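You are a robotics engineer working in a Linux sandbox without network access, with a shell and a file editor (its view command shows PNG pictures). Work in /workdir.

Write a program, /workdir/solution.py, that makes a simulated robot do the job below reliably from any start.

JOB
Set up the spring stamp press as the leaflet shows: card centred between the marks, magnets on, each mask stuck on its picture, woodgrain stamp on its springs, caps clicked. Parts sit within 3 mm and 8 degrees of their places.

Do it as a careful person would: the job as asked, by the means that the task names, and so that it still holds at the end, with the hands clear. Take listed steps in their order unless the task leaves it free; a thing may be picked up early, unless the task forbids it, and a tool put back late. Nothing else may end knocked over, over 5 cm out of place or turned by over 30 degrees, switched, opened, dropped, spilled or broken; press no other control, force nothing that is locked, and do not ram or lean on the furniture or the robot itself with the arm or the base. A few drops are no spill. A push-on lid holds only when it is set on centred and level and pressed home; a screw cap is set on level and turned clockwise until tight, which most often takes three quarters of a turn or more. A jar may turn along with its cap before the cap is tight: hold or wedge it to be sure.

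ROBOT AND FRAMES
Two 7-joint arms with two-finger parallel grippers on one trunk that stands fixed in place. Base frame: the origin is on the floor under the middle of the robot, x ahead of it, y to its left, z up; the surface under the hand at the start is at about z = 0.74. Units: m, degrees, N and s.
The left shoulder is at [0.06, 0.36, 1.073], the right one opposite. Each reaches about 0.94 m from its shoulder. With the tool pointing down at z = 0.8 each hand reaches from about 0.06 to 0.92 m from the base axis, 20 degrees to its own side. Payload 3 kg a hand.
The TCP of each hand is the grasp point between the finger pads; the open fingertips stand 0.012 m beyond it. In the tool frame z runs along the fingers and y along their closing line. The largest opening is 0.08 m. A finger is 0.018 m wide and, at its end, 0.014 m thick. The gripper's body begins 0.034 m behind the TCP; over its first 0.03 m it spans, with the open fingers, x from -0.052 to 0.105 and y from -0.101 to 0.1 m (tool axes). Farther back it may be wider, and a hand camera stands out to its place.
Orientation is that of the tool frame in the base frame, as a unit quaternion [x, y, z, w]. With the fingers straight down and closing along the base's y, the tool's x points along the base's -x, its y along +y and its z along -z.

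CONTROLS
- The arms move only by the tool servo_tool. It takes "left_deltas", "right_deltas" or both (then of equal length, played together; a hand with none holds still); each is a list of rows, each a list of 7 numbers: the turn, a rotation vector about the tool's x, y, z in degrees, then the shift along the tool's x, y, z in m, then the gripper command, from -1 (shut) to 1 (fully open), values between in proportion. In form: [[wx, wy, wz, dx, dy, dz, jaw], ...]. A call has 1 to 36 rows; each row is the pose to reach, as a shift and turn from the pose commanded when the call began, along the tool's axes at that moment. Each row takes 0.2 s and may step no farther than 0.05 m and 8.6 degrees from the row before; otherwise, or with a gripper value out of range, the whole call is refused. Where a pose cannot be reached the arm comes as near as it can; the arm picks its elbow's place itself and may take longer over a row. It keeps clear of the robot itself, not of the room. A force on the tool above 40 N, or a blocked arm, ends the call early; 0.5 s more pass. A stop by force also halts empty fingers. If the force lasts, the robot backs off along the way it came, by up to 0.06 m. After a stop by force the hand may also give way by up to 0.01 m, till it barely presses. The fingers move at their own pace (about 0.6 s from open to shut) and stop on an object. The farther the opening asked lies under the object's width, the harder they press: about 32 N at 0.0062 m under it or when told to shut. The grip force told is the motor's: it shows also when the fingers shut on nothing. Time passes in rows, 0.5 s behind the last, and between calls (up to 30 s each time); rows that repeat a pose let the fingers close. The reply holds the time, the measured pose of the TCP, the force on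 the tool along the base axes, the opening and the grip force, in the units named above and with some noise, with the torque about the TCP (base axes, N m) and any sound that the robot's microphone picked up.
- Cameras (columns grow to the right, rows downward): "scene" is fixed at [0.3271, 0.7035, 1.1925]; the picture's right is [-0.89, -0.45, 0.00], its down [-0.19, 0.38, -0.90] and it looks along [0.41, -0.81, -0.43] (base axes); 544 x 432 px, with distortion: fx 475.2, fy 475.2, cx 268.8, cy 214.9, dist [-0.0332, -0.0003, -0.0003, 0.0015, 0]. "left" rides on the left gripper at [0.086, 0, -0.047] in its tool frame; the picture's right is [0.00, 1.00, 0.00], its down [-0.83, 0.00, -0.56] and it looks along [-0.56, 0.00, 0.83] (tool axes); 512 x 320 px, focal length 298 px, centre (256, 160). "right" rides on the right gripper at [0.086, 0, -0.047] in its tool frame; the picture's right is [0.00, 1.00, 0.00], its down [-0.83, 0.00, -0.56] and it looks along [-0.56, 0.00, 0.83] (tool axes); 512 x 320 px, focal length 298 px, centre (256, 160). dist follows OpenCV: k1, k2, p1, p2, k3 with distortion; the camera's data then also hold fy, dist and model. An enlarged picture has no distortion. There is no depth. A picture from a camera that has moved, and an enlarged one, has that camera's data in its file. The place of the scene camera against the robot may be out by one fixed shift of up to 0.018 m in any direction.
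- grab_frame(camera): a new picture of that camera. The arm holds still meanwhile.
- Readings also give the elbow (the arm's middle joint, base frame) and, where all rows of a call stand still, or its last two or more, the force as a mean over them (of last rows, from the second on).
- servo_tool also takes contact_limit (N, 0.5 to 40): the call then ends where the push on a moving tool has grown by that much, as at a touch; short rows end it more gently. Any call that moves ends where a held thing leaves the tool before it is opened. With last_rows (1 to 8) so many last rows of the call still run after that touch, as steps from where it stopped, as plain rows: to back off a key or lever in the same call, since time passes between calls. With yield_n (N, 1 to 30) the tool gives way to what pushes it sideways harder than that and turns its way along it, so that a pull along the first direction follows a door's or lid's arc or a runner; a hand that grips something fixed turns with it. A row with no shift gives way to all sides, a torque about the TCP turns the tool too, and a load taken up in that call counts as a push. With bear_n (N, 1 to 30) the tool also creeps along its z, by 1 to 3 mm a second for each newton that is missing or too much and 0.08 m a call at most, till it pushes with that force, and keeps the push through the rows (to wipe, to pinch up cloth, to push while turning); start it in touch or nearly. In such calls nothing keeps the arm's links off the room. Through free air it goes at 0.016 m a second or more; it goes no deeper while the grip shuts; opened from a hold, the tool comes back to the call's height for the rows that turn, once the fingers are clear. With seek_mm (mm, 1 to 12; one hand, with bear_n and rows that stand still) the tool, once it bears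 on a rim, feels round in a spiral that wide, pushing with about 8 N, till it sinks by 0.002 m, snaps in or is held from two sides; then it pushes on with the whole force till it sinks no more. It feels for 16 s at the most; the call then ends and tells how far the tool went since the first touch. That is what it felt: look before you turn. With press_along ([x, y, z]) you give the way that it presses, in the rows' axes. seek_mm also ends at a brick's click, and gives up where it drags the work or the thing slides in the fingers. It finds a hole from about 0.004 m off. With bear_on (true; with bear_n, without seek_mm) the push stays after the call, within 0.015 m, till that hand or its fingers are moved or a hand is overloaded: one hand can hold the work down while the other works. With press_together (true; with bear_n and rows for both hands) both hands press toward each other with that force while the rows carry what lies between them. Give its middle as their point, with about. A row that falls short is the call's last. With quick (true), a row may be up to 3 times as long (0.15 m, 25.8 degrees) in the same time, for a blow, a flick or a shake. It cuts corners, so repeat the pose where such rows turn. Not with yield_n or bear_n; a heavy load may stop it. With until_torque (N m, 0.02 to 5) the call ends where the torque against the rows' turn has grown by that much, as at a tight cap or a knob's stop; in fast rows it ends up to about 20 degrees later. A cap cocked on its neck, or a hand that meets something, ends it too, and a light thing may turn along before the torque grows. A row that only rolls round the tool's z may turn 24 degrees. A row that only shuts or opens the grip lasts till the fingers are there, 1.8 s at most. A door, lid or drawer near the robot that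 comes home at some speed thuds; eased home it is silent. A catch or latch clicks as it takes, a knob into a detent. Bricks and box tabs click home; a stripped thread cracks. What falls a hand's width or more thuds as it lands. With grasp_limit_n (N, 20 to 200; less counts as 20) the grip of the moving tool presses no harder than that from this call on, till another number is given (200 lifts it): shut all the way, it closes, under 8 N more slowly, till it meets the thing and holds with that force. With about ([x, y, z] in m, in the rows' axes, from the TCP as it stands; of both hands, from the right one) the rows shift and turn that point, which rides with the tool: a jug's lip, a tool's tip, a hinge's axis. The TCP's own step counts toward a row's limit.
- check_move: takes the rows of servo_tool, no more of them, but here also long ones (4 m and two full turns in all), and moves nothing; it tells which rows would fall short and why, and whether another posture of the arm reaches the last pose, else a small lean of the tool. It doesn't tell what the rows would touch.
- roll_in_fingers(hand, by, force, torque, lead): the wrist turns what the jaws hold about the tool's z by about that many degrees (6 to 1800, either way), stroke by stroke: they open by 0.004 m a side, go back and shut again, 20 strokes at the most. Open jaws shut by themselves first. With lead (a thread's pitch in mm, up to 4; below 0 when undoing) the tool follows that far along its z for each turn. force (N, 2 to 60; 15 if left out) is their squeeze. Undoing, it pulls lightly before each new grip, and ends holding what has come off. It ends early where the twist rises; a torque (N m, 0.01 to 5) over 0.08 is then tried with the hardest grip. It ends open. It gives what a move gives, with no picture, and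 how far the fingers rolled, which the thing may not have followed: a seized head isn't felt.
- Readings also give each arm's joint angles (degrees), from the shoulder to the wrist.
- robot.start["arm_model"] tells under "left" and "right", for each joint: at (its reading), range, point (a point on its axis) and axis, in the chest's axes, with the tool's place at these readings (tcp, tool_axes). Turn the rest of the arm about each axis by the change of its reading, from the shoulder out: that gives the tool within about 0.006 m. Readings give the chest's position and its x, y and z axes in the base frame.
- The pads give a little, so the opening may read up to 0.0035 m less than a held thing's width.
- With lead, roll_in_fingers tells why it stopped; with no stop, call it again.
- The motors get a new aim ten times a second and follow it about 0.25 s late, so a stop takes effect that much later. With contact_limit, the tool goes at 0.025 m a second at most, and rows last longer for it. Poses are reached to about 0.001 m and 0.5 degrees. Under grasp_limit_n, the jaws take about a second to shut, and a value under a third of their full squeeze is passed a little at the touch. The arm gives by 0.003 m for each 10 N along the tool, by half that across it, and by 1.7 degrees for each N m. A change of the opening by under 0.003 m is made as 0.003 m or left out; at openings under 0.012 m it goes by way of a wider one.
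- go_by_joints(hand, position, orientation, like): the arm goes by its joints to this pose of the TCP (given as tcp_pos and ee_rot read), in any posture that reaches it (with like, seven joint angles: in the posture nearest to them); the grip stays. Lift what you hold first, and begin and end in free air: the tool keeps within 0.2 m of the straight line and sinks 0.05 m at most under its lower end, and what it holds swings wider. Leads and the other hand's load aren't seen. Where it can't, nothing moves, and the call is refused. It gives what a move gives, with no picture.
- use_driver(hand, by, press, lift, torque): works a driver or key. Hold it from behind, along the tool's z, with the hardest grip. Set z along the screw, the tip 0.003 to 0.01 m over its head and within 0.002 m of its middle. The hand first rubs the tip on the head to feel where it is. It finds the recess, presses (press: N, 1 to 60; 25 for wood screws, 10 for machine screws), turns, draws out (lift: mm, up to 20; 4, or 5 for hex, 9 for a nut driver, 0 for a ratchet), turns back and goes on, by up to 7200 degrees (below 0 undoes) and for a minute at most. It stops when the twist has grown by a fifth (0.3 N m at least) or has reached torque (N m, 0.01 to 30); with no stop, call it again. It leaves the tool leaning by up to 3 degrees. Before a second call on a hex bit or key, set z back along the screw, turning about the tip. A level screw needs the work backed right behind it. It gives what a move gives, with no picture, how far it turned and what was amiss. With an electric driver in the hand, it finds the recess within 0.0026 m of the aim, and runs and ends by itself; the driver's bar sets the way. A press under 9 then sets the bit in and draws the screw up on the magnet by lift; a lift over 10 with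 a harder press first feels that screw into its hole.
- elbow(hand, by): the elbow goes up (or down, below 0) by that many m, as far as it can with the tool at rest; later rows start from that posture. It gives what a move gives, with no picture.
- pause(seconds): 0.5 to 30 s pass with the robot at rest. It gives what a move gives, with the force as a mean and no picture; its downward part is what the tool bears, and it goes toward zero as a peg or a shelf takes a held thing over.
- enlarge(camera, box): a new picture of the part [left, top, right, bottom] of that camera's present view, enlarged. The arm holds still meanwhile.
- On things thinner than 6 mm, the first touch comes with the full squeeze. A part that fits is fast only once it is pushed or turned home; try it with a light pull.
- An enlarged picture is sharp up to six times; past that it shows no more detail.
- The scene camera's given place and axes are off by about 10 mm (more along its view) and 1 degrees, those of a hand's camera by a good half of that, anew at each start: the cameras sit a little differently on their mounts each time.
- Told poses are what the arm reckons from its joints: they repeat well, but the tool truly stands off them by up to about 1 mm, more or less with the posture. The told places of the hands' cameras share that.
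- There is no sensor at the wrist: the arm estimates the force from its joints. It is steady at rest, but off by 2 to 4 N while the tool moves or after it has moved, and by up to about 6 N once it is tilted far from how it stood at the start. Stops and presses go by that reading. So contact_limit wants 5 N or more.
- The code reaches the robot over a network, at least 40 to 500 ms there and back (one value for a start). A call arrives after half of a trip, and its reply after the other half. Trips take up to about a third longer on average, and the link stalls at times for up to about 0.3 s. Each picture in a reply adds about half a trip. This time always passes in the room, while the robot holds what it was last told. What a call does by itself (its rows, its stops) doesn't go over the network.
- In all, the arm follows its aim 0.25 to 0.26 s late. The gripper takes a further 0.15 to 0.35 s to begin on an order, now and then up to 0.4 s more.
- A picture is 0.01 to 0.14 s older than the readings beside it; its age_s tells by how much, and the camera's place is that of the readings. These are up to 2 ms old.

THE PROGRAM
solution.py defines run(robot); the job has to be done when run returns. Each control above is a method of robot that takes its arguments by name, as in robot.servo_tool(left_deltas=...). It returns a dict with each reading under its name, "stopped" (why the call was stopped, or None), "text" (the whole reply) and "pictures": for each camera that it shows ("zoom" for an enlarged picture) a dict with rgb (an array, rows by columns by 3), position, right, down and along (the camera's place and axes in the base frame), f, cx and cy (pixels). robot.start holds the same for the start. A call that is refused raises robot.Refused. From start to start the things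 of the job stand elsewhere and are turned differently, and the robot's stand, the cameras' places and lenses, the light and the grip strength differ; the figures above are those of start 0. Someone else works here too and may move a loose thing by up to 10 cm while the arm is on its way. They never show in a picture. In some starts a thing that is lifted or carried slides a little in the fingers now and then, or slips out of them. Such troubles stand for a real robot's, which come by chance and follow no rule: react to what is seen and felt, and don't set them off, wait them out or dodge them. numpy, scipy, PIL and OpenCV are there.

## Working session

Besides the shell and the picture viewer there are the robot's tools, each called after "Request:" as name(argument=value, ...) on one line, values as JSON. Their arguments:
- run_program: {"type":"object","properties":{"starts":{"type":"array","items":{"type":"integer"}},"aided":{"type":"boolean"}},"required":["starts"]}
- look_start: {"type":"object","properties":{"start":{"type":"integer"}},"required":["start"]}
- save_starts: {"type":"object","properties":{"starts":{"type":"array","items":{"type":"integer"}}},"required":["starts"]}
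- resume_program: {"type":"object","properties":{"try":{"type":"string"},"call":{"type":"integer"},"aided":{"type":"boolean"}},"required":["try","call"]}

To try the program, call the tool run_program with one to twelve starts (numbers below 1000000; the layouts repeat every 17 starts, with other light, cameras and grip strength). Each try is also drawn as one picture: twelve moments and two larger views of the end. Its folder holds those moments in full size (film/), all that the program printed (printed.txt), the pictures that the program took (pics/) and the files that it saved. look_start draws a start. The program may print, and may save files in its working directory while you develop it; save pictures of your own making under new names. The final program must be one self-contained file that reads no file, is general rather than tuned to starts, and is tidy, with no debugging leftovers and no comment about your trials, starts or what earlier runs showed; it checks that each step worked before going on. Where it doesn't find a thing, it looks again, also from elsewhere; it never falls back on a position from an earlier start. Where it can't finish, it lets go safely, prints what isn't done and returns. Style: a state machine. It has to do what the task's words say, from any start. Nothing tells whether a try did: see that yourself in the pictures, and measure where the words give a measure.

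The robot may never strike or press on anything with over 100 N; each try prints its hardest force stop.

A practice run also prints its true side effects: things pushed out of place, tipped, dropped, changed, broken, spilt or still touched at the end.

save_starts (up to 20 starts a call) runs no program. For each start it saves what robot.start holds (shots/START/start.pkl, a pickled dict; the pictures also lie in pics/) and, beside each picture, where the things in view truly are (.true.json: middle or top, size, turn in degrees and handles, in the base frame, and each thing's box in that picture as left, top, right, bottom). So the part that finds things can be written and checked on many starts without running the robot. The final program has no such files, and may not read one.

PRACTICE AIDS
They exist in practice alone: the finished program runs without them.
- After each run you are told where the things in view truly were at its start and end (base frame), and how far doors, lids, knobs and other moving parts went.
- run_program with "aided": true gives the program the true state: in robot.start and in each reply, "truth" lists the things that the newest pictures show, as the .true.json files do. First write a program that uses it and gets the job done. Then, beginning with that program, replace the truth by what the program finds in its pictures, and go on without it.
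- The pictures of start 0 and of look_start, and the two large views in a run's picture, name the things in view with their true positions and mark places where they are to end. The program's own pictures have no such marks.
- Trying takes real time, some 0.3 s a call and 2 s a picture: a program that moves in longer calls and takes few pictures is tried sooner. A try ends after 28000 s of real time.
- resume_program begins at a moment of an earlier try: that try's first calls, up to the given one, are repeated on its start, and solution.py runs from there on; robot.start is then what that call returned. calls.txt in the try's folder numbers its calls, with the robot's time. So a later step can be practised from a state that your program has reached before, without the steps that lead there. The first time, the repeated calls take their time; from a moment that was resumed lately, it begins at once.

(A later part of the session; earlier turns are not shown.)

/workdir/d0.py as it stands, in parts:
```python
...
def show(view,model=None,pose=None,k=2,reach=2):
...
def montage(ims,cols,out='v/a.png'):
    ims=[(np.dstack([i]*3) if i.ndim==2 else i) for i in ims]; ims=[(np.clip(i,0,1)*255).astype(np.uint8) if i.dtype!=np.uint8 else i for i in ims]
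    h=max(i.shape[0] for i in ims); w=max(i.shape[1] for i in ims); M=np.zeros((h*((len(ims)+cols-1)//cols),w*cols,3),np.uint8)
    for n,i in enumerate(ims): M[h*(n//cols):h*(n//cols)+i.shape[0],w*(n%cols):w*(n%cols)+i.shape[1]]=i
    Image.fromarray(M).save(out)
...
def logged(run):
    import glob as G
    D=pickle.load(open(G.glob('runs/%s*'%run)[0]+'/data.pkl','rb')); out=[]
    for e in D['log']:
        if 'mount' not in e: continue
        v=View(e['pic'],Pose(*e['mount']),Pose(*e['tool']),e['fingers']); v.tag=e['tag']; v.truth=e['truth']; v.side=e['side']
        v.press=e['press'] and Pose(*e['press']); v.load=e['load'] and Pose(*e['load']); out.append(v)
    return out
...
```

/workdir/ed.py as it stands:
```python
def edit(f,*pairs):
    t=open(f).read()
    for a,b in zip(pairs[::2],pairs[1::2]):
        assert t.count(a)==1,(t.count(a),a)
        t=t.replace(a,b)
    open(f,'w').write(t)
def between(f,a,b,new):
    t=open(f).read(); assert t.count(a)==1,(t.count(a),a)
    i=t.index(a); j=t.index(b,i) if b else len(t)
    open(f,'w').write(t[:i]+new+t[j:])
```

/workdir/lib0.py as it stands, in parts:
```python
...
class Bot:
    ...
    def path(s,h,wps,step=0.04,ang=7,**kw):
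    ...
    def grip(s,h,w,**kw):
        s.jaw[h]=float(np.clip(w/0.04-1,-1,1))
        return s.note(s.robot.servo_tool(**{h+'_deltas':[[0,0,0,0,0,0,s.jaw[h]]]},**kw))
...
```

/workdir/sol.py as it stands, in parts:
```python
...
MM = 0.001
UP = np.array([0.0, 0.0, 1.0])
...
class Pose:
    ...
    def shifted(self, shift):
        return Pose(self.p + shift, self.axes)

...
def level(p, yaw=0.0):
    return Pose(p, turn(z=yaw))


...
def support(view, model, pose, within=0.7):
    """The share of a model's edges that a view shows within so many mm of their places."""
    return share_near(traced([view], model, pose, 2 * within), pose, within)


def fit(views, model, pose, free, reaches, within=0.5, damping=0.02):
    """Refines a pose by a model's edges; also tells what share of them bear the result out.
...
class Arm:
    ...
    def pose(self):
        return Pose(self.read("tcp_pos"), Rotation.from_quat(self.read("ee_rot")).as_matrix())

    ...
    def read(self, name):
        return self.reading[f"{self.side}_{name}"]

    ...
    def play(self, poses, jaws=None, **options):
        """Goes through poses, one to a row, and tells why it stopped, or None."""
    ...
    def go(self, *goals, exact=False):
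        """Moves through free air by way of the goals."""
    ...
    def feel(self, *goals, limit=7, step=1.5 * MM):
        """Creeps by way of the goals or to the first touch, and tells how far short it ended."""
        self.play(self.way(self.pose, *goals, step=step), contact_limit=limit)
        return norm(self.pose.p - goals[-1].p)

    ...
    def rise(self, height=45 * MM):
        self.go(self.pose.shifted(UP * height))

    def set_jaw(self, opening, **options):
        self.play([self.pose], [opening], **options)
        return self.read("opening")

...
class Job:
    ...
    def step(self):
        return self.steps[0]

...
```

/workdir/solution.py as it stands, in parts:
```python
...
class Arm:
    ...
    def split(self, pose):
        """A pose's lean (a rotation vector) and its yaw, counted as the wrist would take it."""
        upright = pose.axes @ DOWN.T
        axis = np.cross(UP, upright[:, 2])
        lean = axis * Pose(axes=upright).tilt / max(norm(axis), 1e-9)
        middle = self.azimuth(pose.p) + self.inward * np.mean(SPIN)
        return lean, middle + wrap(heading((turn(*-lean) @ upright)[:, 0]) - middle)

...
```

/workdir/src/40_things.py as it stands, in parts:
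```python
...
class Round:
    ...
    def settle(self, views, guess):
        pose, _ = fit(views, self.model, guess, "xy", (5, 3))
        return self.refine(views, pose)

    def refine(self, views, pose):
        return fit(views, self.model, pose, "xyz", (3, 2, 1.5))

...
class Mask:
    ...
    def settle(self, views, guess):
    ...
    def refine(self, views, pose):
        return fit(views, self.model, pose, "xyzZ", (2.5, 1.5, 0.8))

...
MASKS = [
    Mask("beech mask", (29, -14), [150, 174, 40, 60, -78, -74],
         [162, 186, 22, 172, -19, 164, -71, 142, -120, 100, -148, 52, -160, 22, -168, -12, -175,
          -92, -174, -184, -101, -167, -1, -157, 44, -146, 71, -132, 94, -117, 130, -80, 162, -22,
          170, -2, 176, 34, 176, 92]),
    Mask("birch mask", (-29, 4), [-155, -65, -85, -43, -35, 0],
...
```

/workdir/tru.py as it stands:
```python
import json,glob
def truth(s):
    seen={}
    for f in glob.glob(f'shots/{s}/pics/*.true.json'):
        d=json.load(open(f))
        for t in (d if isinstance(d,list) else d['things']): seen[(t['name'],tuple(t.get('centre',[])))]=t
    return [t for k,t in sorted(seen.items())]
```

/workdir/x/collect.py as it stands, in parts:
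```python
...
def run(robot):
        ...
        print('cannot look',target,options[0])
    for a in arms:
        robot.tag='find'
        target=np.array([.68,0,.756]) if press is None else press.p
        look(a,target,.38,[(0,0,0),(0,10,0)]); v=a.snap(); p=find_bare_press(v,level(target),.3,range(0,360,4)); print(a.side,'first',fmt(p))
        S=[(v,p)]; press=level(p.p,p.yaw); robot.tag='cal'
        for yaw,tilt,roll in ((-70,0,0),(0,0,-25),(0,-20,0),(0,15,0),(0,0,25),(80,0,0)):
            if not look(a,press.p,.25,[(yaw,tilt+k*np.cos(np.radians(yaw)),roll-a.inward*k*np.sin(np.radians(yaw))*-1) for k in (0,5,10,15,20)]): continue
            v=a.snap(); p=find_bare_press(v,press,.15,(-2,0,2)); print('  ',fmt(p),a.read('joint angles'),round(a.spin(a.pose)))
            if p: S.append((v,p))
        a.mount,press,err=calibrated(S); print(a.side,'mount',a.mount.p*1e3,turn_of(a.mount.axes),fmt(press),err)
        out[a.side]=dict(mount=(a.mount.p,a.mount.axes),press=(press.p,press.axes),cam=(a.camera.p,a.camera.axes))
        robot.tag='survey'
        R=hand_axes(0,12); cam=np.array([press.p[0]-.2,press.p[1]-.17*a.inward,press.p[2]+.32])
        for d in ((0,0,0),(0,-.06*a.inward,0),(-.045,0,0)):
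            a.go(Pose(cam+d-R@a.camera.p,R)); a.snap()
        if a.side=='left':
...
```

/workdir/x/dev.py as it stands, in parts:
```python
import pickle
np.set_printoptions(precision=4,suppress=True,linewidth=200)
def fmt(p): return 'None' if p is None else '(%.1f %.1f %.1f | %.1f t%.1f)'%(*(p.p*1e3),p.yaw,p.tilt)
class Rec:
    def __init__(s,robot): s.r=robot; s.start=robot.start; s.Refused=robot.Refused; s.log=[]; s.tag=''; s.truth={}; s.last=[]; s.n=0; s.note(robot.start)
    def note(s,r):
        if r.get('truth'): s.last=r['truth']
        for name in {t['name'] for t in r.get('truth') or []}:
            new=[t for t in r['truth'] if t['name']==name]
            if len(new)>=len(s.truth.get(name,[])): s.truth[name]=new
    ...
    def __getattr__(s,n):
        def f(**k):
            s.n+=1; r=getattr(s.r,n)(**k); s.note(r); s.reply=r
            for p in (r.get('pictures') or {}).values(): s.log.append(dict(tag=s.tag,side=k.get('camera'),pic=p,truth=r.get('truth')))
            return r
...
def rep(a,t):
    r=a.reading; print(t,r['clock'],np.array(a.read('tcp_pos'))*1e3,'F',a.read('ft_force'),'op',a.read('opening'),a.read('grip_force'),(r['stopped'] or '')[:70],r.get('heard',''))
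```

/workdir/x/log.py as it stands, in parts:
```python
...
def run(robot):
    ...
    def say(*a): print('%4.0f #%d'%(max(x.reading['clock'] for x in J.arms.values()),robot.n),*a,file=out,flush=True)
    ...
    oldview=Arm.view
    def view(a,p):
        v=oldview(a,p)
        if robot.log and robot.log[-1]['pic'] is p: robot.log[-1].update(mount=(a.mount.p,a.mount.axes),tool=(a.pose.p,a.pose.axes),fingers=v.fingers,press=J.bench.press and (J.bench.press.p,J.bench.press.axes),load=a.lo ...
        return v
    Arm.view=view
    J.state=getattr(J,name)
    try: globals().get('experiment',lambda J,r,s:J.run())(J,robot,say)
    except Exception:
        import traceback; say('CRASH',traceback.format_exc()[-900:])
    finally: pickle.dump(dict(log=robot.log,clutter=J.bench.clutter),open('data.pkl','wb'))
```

```bash
cd /workdir; ./L
```

```text
== runs/026_start1
 195 #112 find:far magnet (584.7 -365.1 744.6 | 0.0) err(0.7 -0.1 -3.4)
 204 #118   pick (583.4 -365.1 748.1 | 0.0) err(-0.6 -1.1 -29.9) op 0.0122 hand yaw 0 tilt 0 
 209 #120   held (-0.7 0.3 0.8 | 0.1 t0.2) err(0.6 -1.4 0.0) op 0.0122 conf (-0.2 0.4 0.0 | 0.2) 0.60
 212 #122     feel short 0.7  [0.0, 0.4, 1.1]
 219 #128   check (-0.3 -0.1 0.0 | -0.0) err(0.5 -0.5 0.9) card (0.8 -0.2 1.0 | -0.4) press (607.5 -8.9 755.9 | -88.8) -> begin
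 223 #131 find:near magnet (600.9 -295.6 746.6 | 0.0) err(0.9 -0.6 -1.4)
 231 #137   pick (600.6 -295.8 747.1 | 0.0) err(0.6 -0.8 -30.9) op 0.0122 hand yaw 0 tilt 0 
 235 #139   held (-0.3 -0.1 0.2 | -0.1 t0.1) err(0.7 -1.0 -0.5) op 0.0122 conf (0.5 -0.3 0.0 | -0.2) 0.63
 238 #141     feel short 0.2  [1.1, 0.8, 0.0]
 244 #147   check (0.5 -1.1 0.0 | -0.0) err(0.2 -0.4 -0.1) card (0.8 -0.2 1.0 | -0.4) press (607.4 -8.7 755.9 | -88.8) -> begin
 254 #154 find:beech mask (721.2 200.7 743.8 | -80.6) err(1.2 0.7 -4.2 y0.4)
 265 #160   pick (720.4 201.0 746.4 | -80.6) err(0.4 -1.0 -31.6 y0.4) op 0.0115 hand yaw 10 tilt -0 
 268 #162   held (-0.6 0.7 -5.0 | 0.5 t0.8) err(0.5 0.3 -0.3 y0.1 t1/0) op 0.0115 conf (0.2 -0.1 0.0 | 0.1) 0.74
 274 #164     feel short 3.4  [0.3, 1.4, 1.4]
 283 #171   check (-0.6 -0.7 0.0 | -0.4) err(0.2 0.1 0.2 y0.3) card (0.9 0.0 1.0 | -0.3) press (606.5 -7.5 755.6 | -89.0) -> begin
 288 #180 find:birch mask (729.0 249.4 742.7 | -65.4) err(2.0 0.4 -5.3 y-0.4)
 295 #182 !! pick:birch mask Trouble('the birch mask is no longer where it was')
 301 #187   check (-0.1 -0.1 0.0 | 0.2) err(-117.3 -228.1 9.2 y-24.1) card (0.9 0.0 1.0 | -0.3) press (606.2 -7.4 755.6 | -89.0) -> begin
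 305 #192 find:maple mask (722.7 153.6 744.6 | -110.7) err(0.7 0.6 -3.4 y-0.7)
 315 #198   pick (721.8 153.6 747.1 | -110.6) err(-0.2 -0.4 -29.9 y-0.6 t0/1) op 0.0115 hand yaw -21 tilt 5 
 318 #200   held (-0.9 -0.4 0.1 | 1.4 t0.3) err(-1.2 0.8 -0.2 y0.7 t0/1) op 0.0115 conf (0.4 0.3 0.0 | -0.0) 0.65
 324 #203     feel short 3.6  [1.7, 0.3, 1.2]
 334 #210   check (0.1 0.3 0.0 | -0.9) err(-0.8 1.0 0.2 y-0.2) card (0.9 0.2 1.0 | -0.3) press (606.5 -7.6 755.6 | -89.0) -> begin
 339 #215 find:small acorn mask (669.8 169.5 737.9 | -80.4) err(3.8 -0.5 -10.1 y-0.4)
 348 #221   pick (666.8 170.6 746.6 | -79.6) err(0.8 0.6 -31.4 y0.4) op 0.0115 hand yaw 11 tilt 5 
 351 #223   held (-0.5 0.3 0.1 | -0.3 t0.2) err(0.1 0.0 -0.3 y0.7) op 0.0115 conf (0.5 -0.9 0.0 | 0.1) 0.70
 357 #226     feel short 3.4  [0.7, 0.4, 2.5]
 367 #233   check (-0.4 -0.9 0.0 | -0.5) err(0.2 0.4 0.2 y0.2) card (0.9 0.3 1.0 | -0.3) press (606.3 -7.6 755.6 | -89.0) -> begin
 371 #238 find:large acorn mask (669.9 230.4 743.1 | -105.0) err(1.9 0.4 -4.9 y-0.0)
 381 #243 !! pick:large acorn mask Trouble('it is not between the fingers')
 388 #248   check (0.1 -0.2 0.0 | 1.0) err(4.4 -4.0 -124.8 y-52.3 t0/1) card (0.9 0.2 1.0 | -0.3) press (606.4 -7.6 755.6 | -89.0) -> begin
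 405 #258 find:far spring (692.2 -386.2 747.2 | 0.0) err(0.2 -0.2 -0.8)
 416 #265   pick (691.5 -386.2 748.9 | 0.0) err(0.5 -1.2 -29.1) op 0.0134 hand yaw 0 tilt 10 
 421 #267   held (-0.6 0.7 -0.6 | 0.0 t0.5) err(-0.5 -0.7 1.1 t0/1) op 0.0134 conf (0.3 0.3 0.0 | 0.1) 0.70
 428 #269     feel short 1.2  [0.8, 1.4, 2.8]
 434 #275   check (0.3 0.5 0.6 | 0.0) err(0.8 -1.1 0.4) card (1.1 0.1 1.0 | -0.5) press (607.3 -8.9 755.9 | -88.8) -> begin
 437 #278 find:near spring (704.7 -333.3 742.6 | 0.0) err(2.7 -0.3 -5.4)
 447 #284   pick (702.3 -333.3 748.3 | 0.0) err(-0.7 -1.3 -29.7) op 0.0134 hand yaw 0 tilt -10 
 452 #286   held (2.7 -0.3 -4.1 | 0.0 t8.3) err(1.6 0.3 -3.9 t9/0) op 0.0134 conf (0.0 -0.2 0.0 | 0.0) 0.83
 456 #288     feel short 50.9  [1.1, 2.4, 1.0]
 456 #288 !! seat:near spring Trouble('the near spring did not go over its post')
 459 #291   card (1.1 0.1 1.0 | -0.5) press (607.5 -8.9 755.9 | -88.8) -> carry
 462 #293   held (2.7 1.0 -3.8 | -0.0 t8.2) err(0.8 0.5 -3.9 t0/8) op 0.0134 conf (0.0 -0.1 0.0 | -0.0) 0.93
 468 #295     feel short 0.7  [0.9, 1.4, 0.1]
 474 #301   check (0.8 -1.2 3.0 | 0.0) err(0.2 -1.0 2.9) card (1.1 0.1 1.0 | -0.5) press (607.4 -9.0 755.9 | -88.8) -> pick
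 486 #307   pick (505.6 -12.5 757.7 | -88.8) err(-0.4 -1.5 -24.3) op 0.0131 hand yaw 31 tilt 20 
 487 #309   held (2.4 0.4 -7.4 | -0.5 t0.2) err(1.4 0.6 -1.1 t0/1) op 0.0131 conf (0.1 -0.2 0.0 | -0.0) 0.61
 488 #311 !! seat:near spring Refused('the controller broke the call off; the robot may have moved')
 499 #315   card (1.1 0.0 1.0 | -0.4) press (607.2 -9.1 755.9 | -88.8) -> carry
 502 #317   held (2.4 0.4 -7.4 | -0.5 t0.2) err(1.5 -0.5 -0.8 t0/1) op 0.0131 conf (-0.0 -0.3 0.0 | -0.0) 0.70
 503 #319 !! seat:near spring Refused('the controller broke the call off; the robot may have moved')
 521 #324     feel short 2.5  [0.5, -0.5, 0.7]
 528 #330   check (-30.2 38.2 -96.2 | 0.0) err(-162.1 25.9 -96.3) card (1.1 0.0 1.0 | -0.4) press (607.2 -9.0 755.9 | -88.8) -> pick
 528 #330 !! pick:near spring Trouble('no grip on it is within reach and clear of its surroundings')
```

View /workdir/runs/026_start1/film.png

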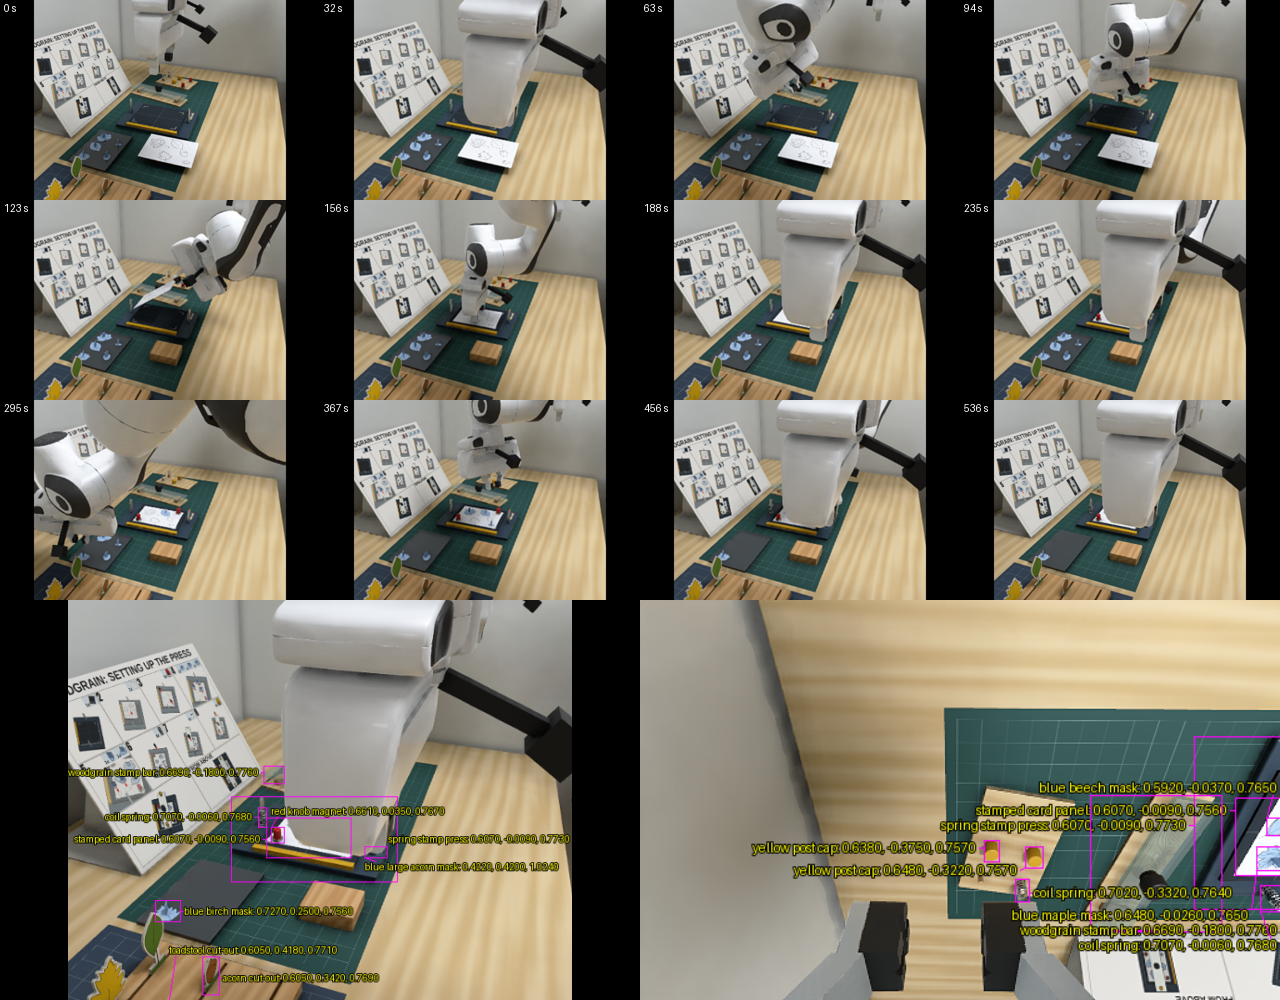

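```bash
cd /workdir; sed -n '238,244p;308,312p' runs/026_start1/calls.txt | cut -c1-600; cat > t20.py <<'E'
from d0 import *
V=logged('026')
for i,v in enumerate(V): print(i,v.tag,round(v.f),end='; ')
E
python3 t20.py
```

```text
238 371.5 s enlarge
239 376.5 s servo_tool
240 376.5 s enlarge
241 377.6 s servo_tool
242 380.1 s servo_tool
243 381.4 s servo_tool
244 382.6 s servo_tool
308 487.4 s servo_tool
309 487.4 s grab_frame
310 488.5 s servo_tool
311 495.3 s servo_tool
312 496.5 s servo_tool
0 begin:far magnet 298; 1 find:far magnet 298; 2 find:far magnet 1100; 3 pick:far magnet 636; 4 carry:far magnet 298; 5 check_card:far magnet 298; 6 check:far magnet 979; 7 find:near magnet 298; 8 find:near magnet 1098; 9 pick:near magnet 639; 10 carry:near magnet 298; 11 check_card:near magnet 298; 12 check:near magnet 979; 13 begin:beech mask 298; 14 find:beech mask 298; 15 find:beech mask 1189; 16 find:beech mask 1149; 17 pick:beech mask 586; 18 carry:beech mask 298; 19 check_card:beech mask 298; 20 check:beech mask 978; 21 find:birch mask 298; 22 find:birch mask 1098; 23 find:birch mask 298; 24 find:birch mask 1273; 25 find:birch mask 1284; 26 find:birch mask 1256; 27 find:birch mask 1221; 28 pick:birch mask 549; 29 check_card:birch mask 298; 30 check:birch mask 978; 31 find:maple mask 298; 32 find:maple mask 298; 33 find:maple mask 1148; 34 pick:maple mask 576; 35 carry:maple mask 298; 36 check_card:maple mask 298; 37 check:maple mask 979; 38 find:small acorn mask 298; 39 find:small acorn mask 298; 40 find:small acorn mask 1153; 41 pick:small acorn mask 577; 42 carry:small acorn mask 298; 43 check_card:small acorn mask 298; 44 check:small acorn mask 977; 45 find:large acorn mask 298; 46 find:large acorn mask 298; 47 find:large acorn mask 1154; 48 pick:large acorn mask 624; 49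 check_card:large acorn mask 298; 50 check:large acorn mask 976; 51 begin:far spring 298; 52 begin:far spring 298; 53 begin:far spring 298; 54 find:far spring 298; 55 find:far spring 1095; 56 pick:far spring 632; 57 carry:far spring 298; 58 check_card:far spring 298; 59 check:far spring 977; 60 find:near spring 298; 61 find:near spring 1084; 62 pick:near spring 676; 63 carry:near spring 298; 64 check_card:near spring 298; 65 carry:near spring 298; 66 check_card:near spring 298; 67 check:near spring 981; 68 pick:near spring 604; 69 carry:near spring 298; 70 check_card:near spring 298; 71 carry:near spring 298; 72 check_card:near spring 298; 73 check:near spring 977; 
```

```bash
cd /workdir; cat > t20.py <<'E'
from d0 import *
V=logged('026')
montage([show(V[i],None,None,1) for i in (21,22,23,24,27,28,48,49,57,63,65,69)],3)
E
python3 t20.py
```

```text
(no output)
```

View /workdir/v/a.png

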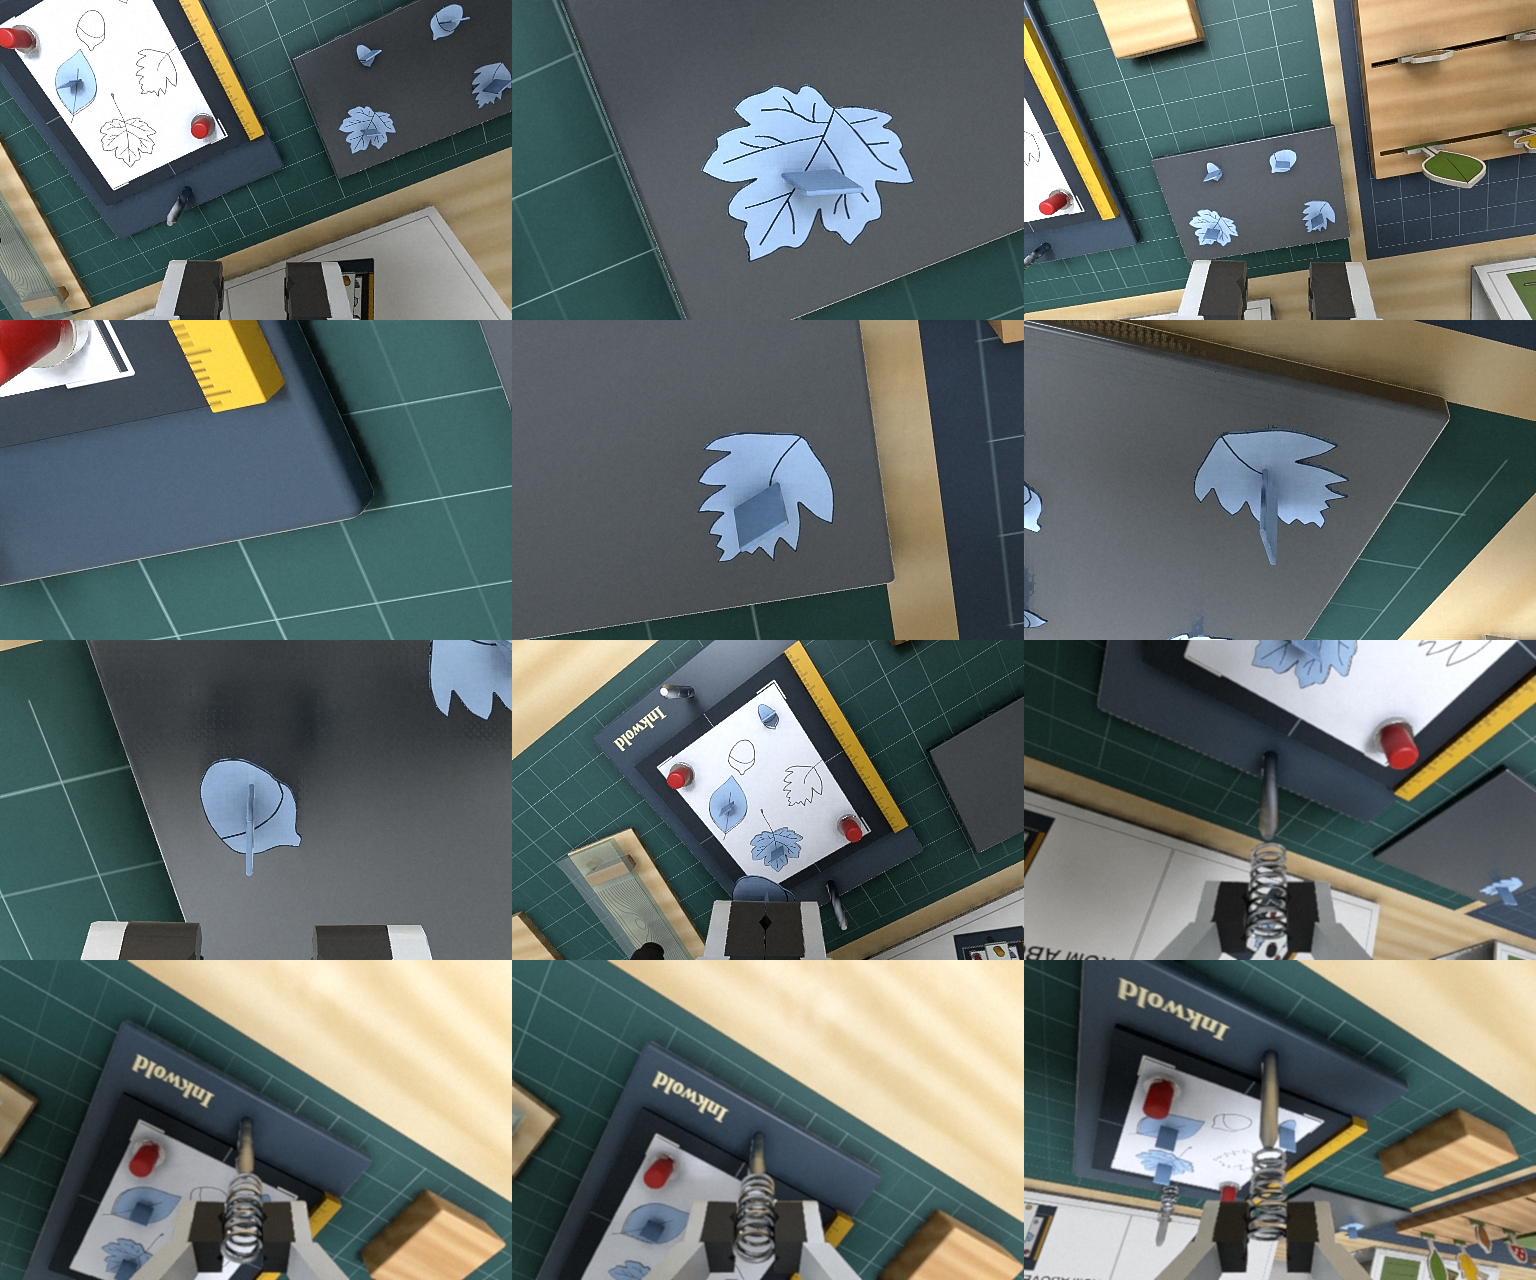

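```bash
cd /workdir; cat > t20.py <<'E'
from d0 import *
V=logged('026'); M=MASKS[1]
a,b=V[27],V[28]
g=level((.727,.248,.748),-65.4)
p,sh=M.settle([a],g); print(fmt(p),sh)
q,sh=M.refine([a,b],p); print(fmt(q),sh,support(b,M.model,q),support(b,M.model,p))
q2,sh=fit([a,b],M.model,g,'xyzZ',(2.5,1.5,.8)); print(fmt(q2),sh,support(b,M.model,q2),support(a,M.model,q2))
montage([show(a,M.model,q,2)[100:540,300:800],show(b,M.model,q,2)[100:540,300:800],show(b,M.model,q2,2)[100:540,300:800]],3)
E
python3 t20.py; cat > x/e7.py <<'E'
RESUME=('026',309)
def experiment(J,robot,say):
    arm=J.arm; tool=J.seating
    arm.go(tool.shifted(UP*J.step.clearance),exact=True); rep(arm,'a'); print(arm.read('joint angles'))
    for k in range(1,8):
        try: arm.feel(tool.shifted(UP*(J.step.clearance*(1-k/7))),step=.0025); rep(arm,k)
        except robot.Refused as e:
            print(k,e); arm.reading=robot.pause(seconds=.5); rep(arm,k)
    print(arm.read('joint angles'),arm.reading['text'][:400])
E
./build x/dev.py x/log.py x/e7.py
```

```text
(729.0 249.4 742.7 | -65.4 t0.0) 0.9183673469387755
(728.8 249.4 743.1 | -65.3 t0.0) 0.5894736842105263 0.17391304347826086 0.16304347826086957
(726.4 249.3 747.2 | -65.5 t0.0) 0.9790575916230366 0.978494623655914 0.9693877551020408
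```

View /workdir/v/a.png

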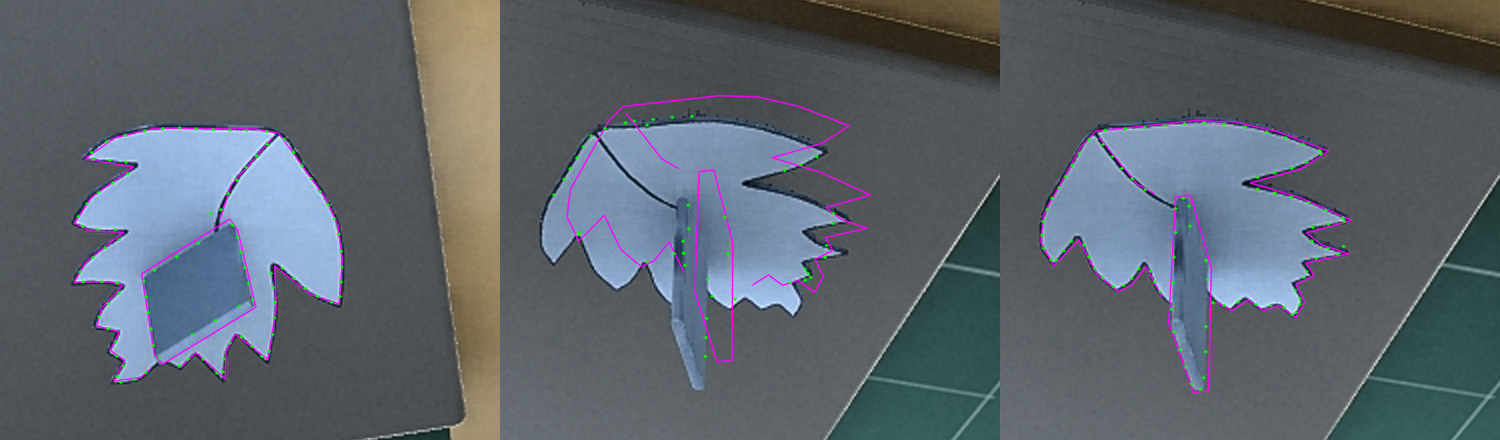

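Request:
resume_program(try="026_start1", call=309)

```text
start 1: the simulator could not run this start; take another
```

```bash
cd /workdir; ls -la runs/027*; cat runs/027*/printed.txt runs/027*/log.txt; tail -3 runs/027*/calls.txt; cat > t20.py <<'E'
from d0 import *
V=logged('026')
for i in (63,65,67,68,69,71,73):
    v=V[i]; print(i,fmt(v.tool),[ (t['centre'],t.get('tilt')) for t in v.truth if 'coil' in t['name']])
montage([show(V[i],None,None,1) for i in (66,67,68,70,71,73)],3)
E
python3 t20.py
```

```text
total 92
drwxr-xr-x  3 agent agent  4096 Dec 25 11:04 .
drwxr-xr-x 39 agent agent  4096 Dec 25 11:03 ..
drwxr-xr-x  2 agent agent  4096 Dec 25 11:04 .link
-rw-r--r--  1 agent agent     0 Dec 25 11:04 printed.txt
-rw-r--r--  1 agent agent 81813 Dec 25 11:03 solution.py
63 (508.0 -10.1 841.7 | -148.8 t170.2) [([0.506, -0.011, 0.83], 0), ([0.707, -0.006, 0.768], 0)]
65 (509.8 -8.9 845.2 | -148.6 t161.6) [([0.506, -0.01, 0.834], 8), ([0.707, -0.006, 0.768], 0)]
67 (509.6 -16.7 891.6 | -142.2 t165.2) [([0.506, -0.011, 0.768], 0), ([0.707, -0.006, 0.768], 0)]
68 (504.0 -12.5 827.8 | -148.8 t160.0) [([0.506, -0.011, 0.768], 0), ([0.707, -0.006, 0.768], 0)]
69 (505.7 -12.0 842.6 | -148.9 t160.1) [([0.508, -0.01, 0.824], 1), ([0.707, -0.006, 0.768], 0)]
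71 (503.4 -13.1 849.0 | -163.3 t160.3) [([0.506, -0.011, 0.83], 1), ([0.707, -0.006, 0.768], 0)]
73 (509.6 -16.2 890.7 | -141.9 t165.0) [([0.702, -0.332, 0.764], 0), ([0.707, -0.006, 0.768], 0)]cat: 'runs/027*/log.txt': No such file or directory
tail: cannot open 'runs/027*/calls.txt' for reading: No such file or directory
```

View /workdir/v/a.png

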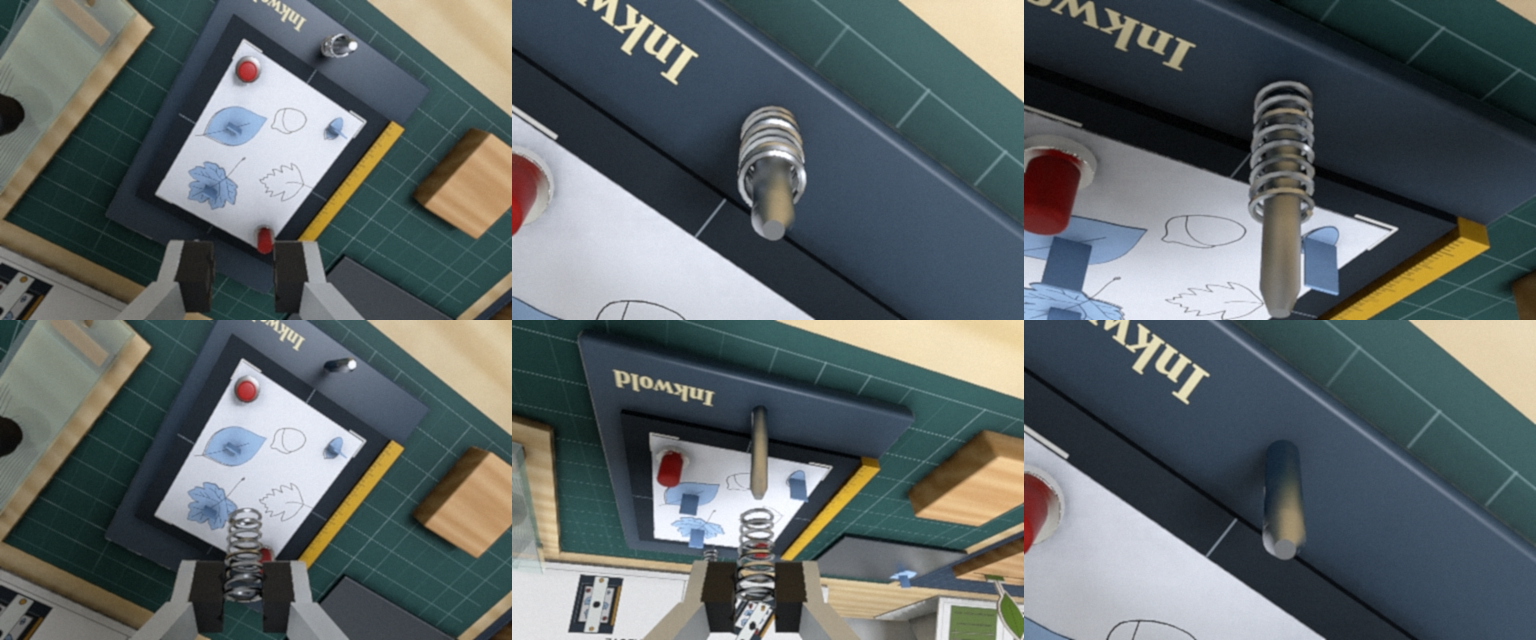

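```bash
cd /workdir; ls -ld --time-style=full-iso runs/02[3-7]*/solution.py runs/02[3-6]*/log.txt runs/02[3-6]*/film.png runs/026*/st/* x/e7.py | awk '{print $7,$9}' | cut -c1-8,19- | sort | awk 'NR<12 || NR%4==0'; uptime
```

```text
00:00:00 runs/023_start1/film.png
00:00:00 runs/024_start1/film.png
00:00:00 runs/025_start1/film.png
00:00:00 runs/026_start1/film.png
06:04:38 runs/023_start1/solution.py
06:05:32 runs/023_start1/log.txt
06:06:46 runs/024_start1/solution.py
06:07:19 runs/024_start1/log.txt
06:09:51 runs/025_start1/solution.py
06:16:53 runs/025_start1/log.txt
06:21:31 runs/026_start1/solution.py
06:24:33 runs/026_start1/st/106_begin
06:25:08 runs/026_start1/st/120_seat
06:25:27 runs/026_start1/st/131_pick
06:25:55 runs/026_start1/st/147_begin
06:26:27 runs/026_start1/st/162_seat
06:30:30 runs/026_start1/st/180_pick
06:33:33 runs/026_start1/st/192_pick
06:44:12 runs/026_start1/st/210_begin
06:56:08 runs/026_start1/st/223_seat
07:13:01 runs/026_start1/st/238_pick
07:45:10 runs/026_start1/st/258_pick
08:19:36 runs/026_start1/st/275_begin
08:45:23 runs/026_start1/st/286_seat
09:11:45 runs/026_start1/st/297_check_card
09:54:31 runs/026_start1/st/313_check_card
10:47:59 runs/026_start1/st/330_pick
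 13:54:47 up 10:30,  0 users,  load average: 0.00, 0.00, 0.00
```

```bash
cd /workdir
cat > rt.py <<'E'
import sys,glob,os
for d in glob.glob('runs/%s*'%sys.argv[1]):
    T={int(l.split()[0]):float(l.split()[1]) for l in open(d+'/calls.txt') if l.split()[0].isdigit()}
    S=sorted((int(os.path.basename(f).split('_')[0]),os.path.getmtime(f),os.path.basename(f)) for f in glob.glob(d+'/st/*'))
    for a,b in zip(S,S[1:]):
        if b[0] in T and a[0] in T and b[0]>a[0]: print('%s %.0f+%.1fs real %.0f x%.1f'%(a[2],T[a[0]],T[b[0]]-T[a[0]],b[1]-a[1],(b[1]-a[1])/(T[b[0]]-T[a[0]]+1e-9)),end=' | ')
E
python3 rt.py 026; echo; python3 rt.py 025; echo; ls -l --time-style=full-iso runs/010*/solution.py runs/010*/data.pkl | awk '{print $7,$9}' | cut -c1-8,19- | sort
```

```text
106_begin 184+7.5s real 8 x1.1 | 109_find 192+3.6s real 5 x1.4 | 112_pick 195+8.6s real 13 x1.5 | 118_carry 204+4.9s real 8 x1.7 | 120_seat 209+5.5s real 8 x1.5 | 124_check_card 214+5.1s real 7 x1.3 | 128_find 219+3.5s real 4 x1.2 | 131_pick 223+8.5s real 10 x1.1 | 137_carry 231+3.3s real 6 x1.9 | 139_seat 235+5.5s real 6 x1.2 | 143_check_card 240+4.3s real 5 x1.2 | 147_begin 244+7.2s real 9 x1.3 | 150_find 252+3.6s real 7 x1.9 | 154_pick 255+9.3s real 11 x1.2 | 160_carry 265+3.6s real 6 x1.6 | 162_seat 268+10.5s real 49 x4.7 | 167_check_card 279+4.5s real 76 x16.8 | 171_find 283+7.5s real 118 x15.7 | 180_pick 291+5.5s real 61 x11.0 | 183_check_card 296+4.7s real 52 x11.0 | 187_find 301+4.6s real 70 x15.3 | 192_pick 306+9.2s real 152 x16.5 | 198_carry 315+3.0s real 62 x20.7 | 200_seat 318+11.5s real 243 x21.1 | 206_check_card 329+4.5s real 183 x40.6 | 210_find 334+5.4s real 222 x41.2 | 215_pick 339+9.3s real 376 x40.4 | 221_carry 348+2.9s real 117 x40.2 | 223_seat 351+11.0s real 472 x42.9 | 229_check_card 362+4.5s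 real 238 x52.9 | 233_find 367+4.7s real 303 x64.6 | 238_pick 372+11.1s real 653 x58.8 | 244_check_card 383+5.2s real 272 x52.4 | 248_begin 388+13.7s real 803 x58.6 | 255_find 402+3.5s real 201 x57.4 | 258_pick 405+10.8s real 679 x62.8 | 265_carry 416+5.1s real 292 x57.2 | 267_seat 421+9.2s real 715 x77.7 | 271_check_card 430+4.0s real 380 x95.0 | 275_find 434+3.1s real 313 x100.9 | 278_pick 437+10.2s real 865 x84.8 | 284_carry 447+5.0s real 369 x73.7 | 286_seat 452+4.3s real 372 x86.5 | 289_check_card 457+2.3s real 220 x95.6 | 291_carry 459+2.5s real 246 x98.6 | 293_seat 462+9.1s real 744 x81.7 | 297_check_card 471+3.8s real 348 x91.6 | 301_pick 474+11.3s real 1080 x95.6 | 307_carry 486+1.7s real 201 x118.4 | 309_seat 487+11.3s real 937 x82.9 | 313_check_card 499+3.1s real 280 x90.3 | 315_carry 502+1.2s real 323 x268.8 | 317_seat 503+23.5s real 2058 x87.6 | 326_check_card 526+9.3s real 548 x58.9 | 
53_find 94+5.7s real 7 x1.3 | 58_pick 100+20.5s real 22 x1.1 | 66_carry 120+2.9s real 4 x1.6 | 68_seat 123+9.9s real 11 x1.1 | 73_check_card 133+4.3s real 4 x1.0 | 75_centre 137+12.7s real 18 x1.4 | 83_check_card 150+2.7s real 3 x1.1 | 85_centre 152+13.6s real 16 x1.2 | 94_check_card 166+2.7s real 3 x1.1 | 96_centre 169+12.8s real 16 x1.3 | 104_check_card 182+2.6s real 3 x1.2 | 106_begin 184+7.8s real 8 x1.0 | 109_find 192+3.6s real 5 x1.5 | 113_pick 196+9.7s real 14 x1.4 | 120_carry 205+4.3s real 8 x1.9 | 122_seat 210+5.6s real 8 x1.5 | 126_check_card 215+5.3s real 8 x1.6 | 131_find 220+8.0s real 13 x1.7 | 140_pick 228+9.8s real 15 x1.5 | 146_carry 238+5.0s real 9 x1.8 | 148_seat 243+9.1s real 17 x1.8 | 155_carry 252+4.0s real 7 x1.9 | 157_seat 256+8.5s real 15 x1.8 | 163_carry 265+3.5s real 6 x1.8 | 165_seat 268+18.3s real 35 x1.9 | 177_carry 287+8.6s real 17 x2.0 | 
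04:22:32 runs/010_start10/solution.py
04:22:32 runs/010_start2/solution.py
04:22:33 runs/010_start9/solution.py
04:22:35 runs/010_start12/solution.py
04:23:01 runs/010_start7/solution.py
04:23:02 runs/010_start0/solution.py
04:23:02 runs/010_start6/solution.py
04:23:04 runs/010_start1/solution.py
04:23:31 runs/010_start13/solution.py
04:23:31 runs/010_start14/solution.py
04:23:32 runs/010_start15/solution.py
04:24:34 runs/010_start9/data.pkl
04:24:41 runs/010_start10/data.pkl
04:24:56 runs/010_start2/data.pkl
04:25:01 runs/010_start0/data.pkl
04:25:01 runs/010_start12/data.pkl
04:25:03 runs/010_start1/data.pkl
04:25:08 runs/010_start6/data.pkl
04:25:16 runs/010_start7/data.pkl
04:25:24 runs/010_start14/data.pkl
04:25:27 runs/010_start15/data.pkl
04:25:44 runs/010_start13/data.pkl
```

```bash
cd /workdir; ls -l --time-style=full-iso runs/011*/ | awk '{print $7,$9}' | cut -c1-8,19-; tail -2 runs/011*/calls.txt; cat > e.py <<'E'
from ed import *
edit('x/dev.py','''import pickle
''','''import pickle,time
T0=time.time(); GUARD=900
class TooSlow(BaseException): pass
''','''            s.n+=1; r=getattr(s.r,n)(**k); s.note(r); s.reply=r
''','''            if time.time()-T0>GUARD: raise TooSlow()
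            s.n+=1; t=time.time(); r=getattr(s.r,n)(**k); s.note(r); s.real=time.time()-t; s.took=r.get('clock',0)-getattr(s,'clock',r.get('clock',0)); s.clock=r.get('clock',0); s.reply=r
            with open('times.txt','a') as o: o.write('%d %s %s %.1f +%.1f real %.1f\\n'%(s.n,s.tag,n,s.clock,s.took,s.real))
''')
edit('x/log.py','''    except Exception:
        import traceback''','''    except TooSlow: say('GUARD')
    except Exception:
        import traceback''')
E
python3 e.py; cat > x/e7.py <<'E'
RESUME=('026',162); GUARD=400
def experiment(J,robot,say):
    arm=J.arm; tool=J.seating
    def t(n):
        arm.reading=robot.pause(seconds=.5); say(n,'x%.1f'%(robot.real/robot.took),'dz %.1f'%((arm.pose.p[2]-tool.p[2])*1e3),arm.read('ft_force'),arm.reading.get('heard',''))
    t('hover'); t('hover')
    arm.go(tool.shifted(UP*2*MM),exact=True); t('2mm')
    for z in (1,.3,-.3,-1,-2):
        arm.play([tool.shifted(UP*z*MM)]); t(z)
    arm.set_jaw(J.step.grip.loose); t('open')
    arm.rise(); t('away'); t('away')
    arm.reading=robot.pause(seconds=3); t('later')
E
./build x/dev.py x/log.py x/e7.py
```

```text
 
00:00:00 calls.txt
04:39:03 data.pkl
04:39:21 film
00:00:00 film.png
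04:39:03 pics
04:39:03 printed.txt
04:36:35 solution.py
83 93.0 s servo_tool
84 93.1 s enlarge
```

Request:
resume_program(try="026_start1", call=162)

```text
start 1: the program ran to its end; ended at 269 s after 1 calls; force stops 0; side effects: sp mask beech is still touched; picture: runs/028_start1/film.png
truly, at the start (base frame, m): spring stamp press middle [0.607, -0.008, 0.773], turned -89.0 degrees; stamped card panel middle [0.517, 0.159, 0.764], turned -88.0 degrees; blue maple mask middle [0.722, 0.152, 0.756], turned -111.0 degrees; blue birch mask middle [0.727, 0.248, 0.756], turned -66.0 degrees; blue beech mask middle [0.72, 0.2, 0.756], turned -81.0 degrees; blue large acorn mask middle [0.668, 0.229, 0.756], turned -106.0 degrees; blue small acorn mask middle [0.666, 0.169, 0.756], turned -81.0 degrees; woodgrain stamp bar middle [0.669, -0.18, 0.776], turned -101.0 degrees; coil spring middle [0.702, -0.333, 0.764], turned -101.0 degrees; red knob magnet middle [0.6, -0.295, 0.758], turned 72.0 degrees; coil spring middle [0.692, -0.386, 0.764], turned -101.0 degrees; red knob magnet middle [0.584, -0.365, 0.758], turned -101.0 degrees; yellow post cap middle [0.648, -0.322, 0.757], turned -101.0 degrees; yellow post cap middle [0.638, -0.375, 0.757], turned -101.0 degrees; card rest middle [0.527, 0.159, 0.752], turned -88.0 degrees; stamp rest middle [0.669, -0.18, 0.75], turned -101.0 degrees
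truly, at the end (base frame, m): spring stamp press middle [0.607, -0.008, 0.773], turned -89.0 degrees; stamped card panel middle [0.607, -0.009, 0.756], turned -89.0 degrees; blue maple mask middle [0.722, 0.153, 0.756], turned -110.0 degrees; blue birch mask middle [0.727, 0.249, 0.756], turned -65.0 degrees; blue beech mask middle [0.592, -0.036, 0.782], turned -89.0 degrees; blue large acorn mask middle [0.668, 0.23, 0.756], turned -105.0 degrees; blue small acorn mask middle [0.666, 0.169, 0.756], turned -80.0 degrees; woodgrain stamp bar middle [0.669, -0.18, 0.776], turned -101.0 degrees; coil spring middle [0.702, -0.333, 0.764], turned -101.0 degrees; red knob magnet middle [0.552, -0.052, 0.767], turned 73.0 degrees; coil spring middle [0.692, -0.386, 0.764], turned -101.0 degrees; red knob magnet middle [0.661, 0.035, 0.767], turned -9.0 degrees; yellow post cap middle [0.648, -0.322, 0.757], turned -101.0 degrees; yellow post cap middle [0.638, -0.375, 0.757], turned -101.0 degrees; stamp rest middle [0.669, -0.18, 0.75], turned -101.0 degrees; card rest middle [0.525, 0.159, 0.752], turned -89.0 degrees
```

```bash
cd /workdir; ./L
```

```text
== runs/028_start1
 268 #163 CRASH lobals().get('experiment',lambda J,r,s:J.run())(J,robot,say)
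         ~~~~~~~~~~~~~~~~~~~~~~~~~~~~~~~~~~~~~~~~~~~~~~~~^^^^^^^^^^^^^
  File "solution.py", line 1801, in experiment
    t('hover'); t('hover')
    ~^^^^^^^^^
  File "solution.py", line 1800, in t
    arm.reading=robot.pause(seconds=.5); say(n,'x%.1f'%(robot.real/robot.took),'dz %.1f'%((arm.pose.p[2]-tool.p[2])*1e3),arm.read('ft_force'),arm.reading.get('heard',''))
                ~~~~~~~~~~~^^^^^^^^^^^^
  File "solution.py", line 1705, in f
    s.n+=1; t=time.time(); r=getattr(s.r,n)(**k); s.note(r); s.real=time.time()-t; s.took=r.get('clock',0)-getattr(s,'clock',r.get('clock',0)); s.clock=r.get('clock',0); s.reply=r
                                                                                          ~~~~~~~~~~~~~~~~^~~~~~~~~~~~~~~~~~~~~~~~~~~~~~~~~~~~
TypeError: unsupported operand type(s) for -: 'float' and 'function'
```

```bash
cd /workdir; python3 - <<'E'
from ed import *
edit('x/dev.py',"r.get('clock',0)-getattr(s,'clock',r.get('clock',0))","r.get('clock',0)-s.clock","s.last=[]; s.n=0;","s.last=[]; s.n=0; s.clock=robot.start['clock'];")
E
./build x/dev.py x/log.py x/e7.py
```

```text
(no output)
```

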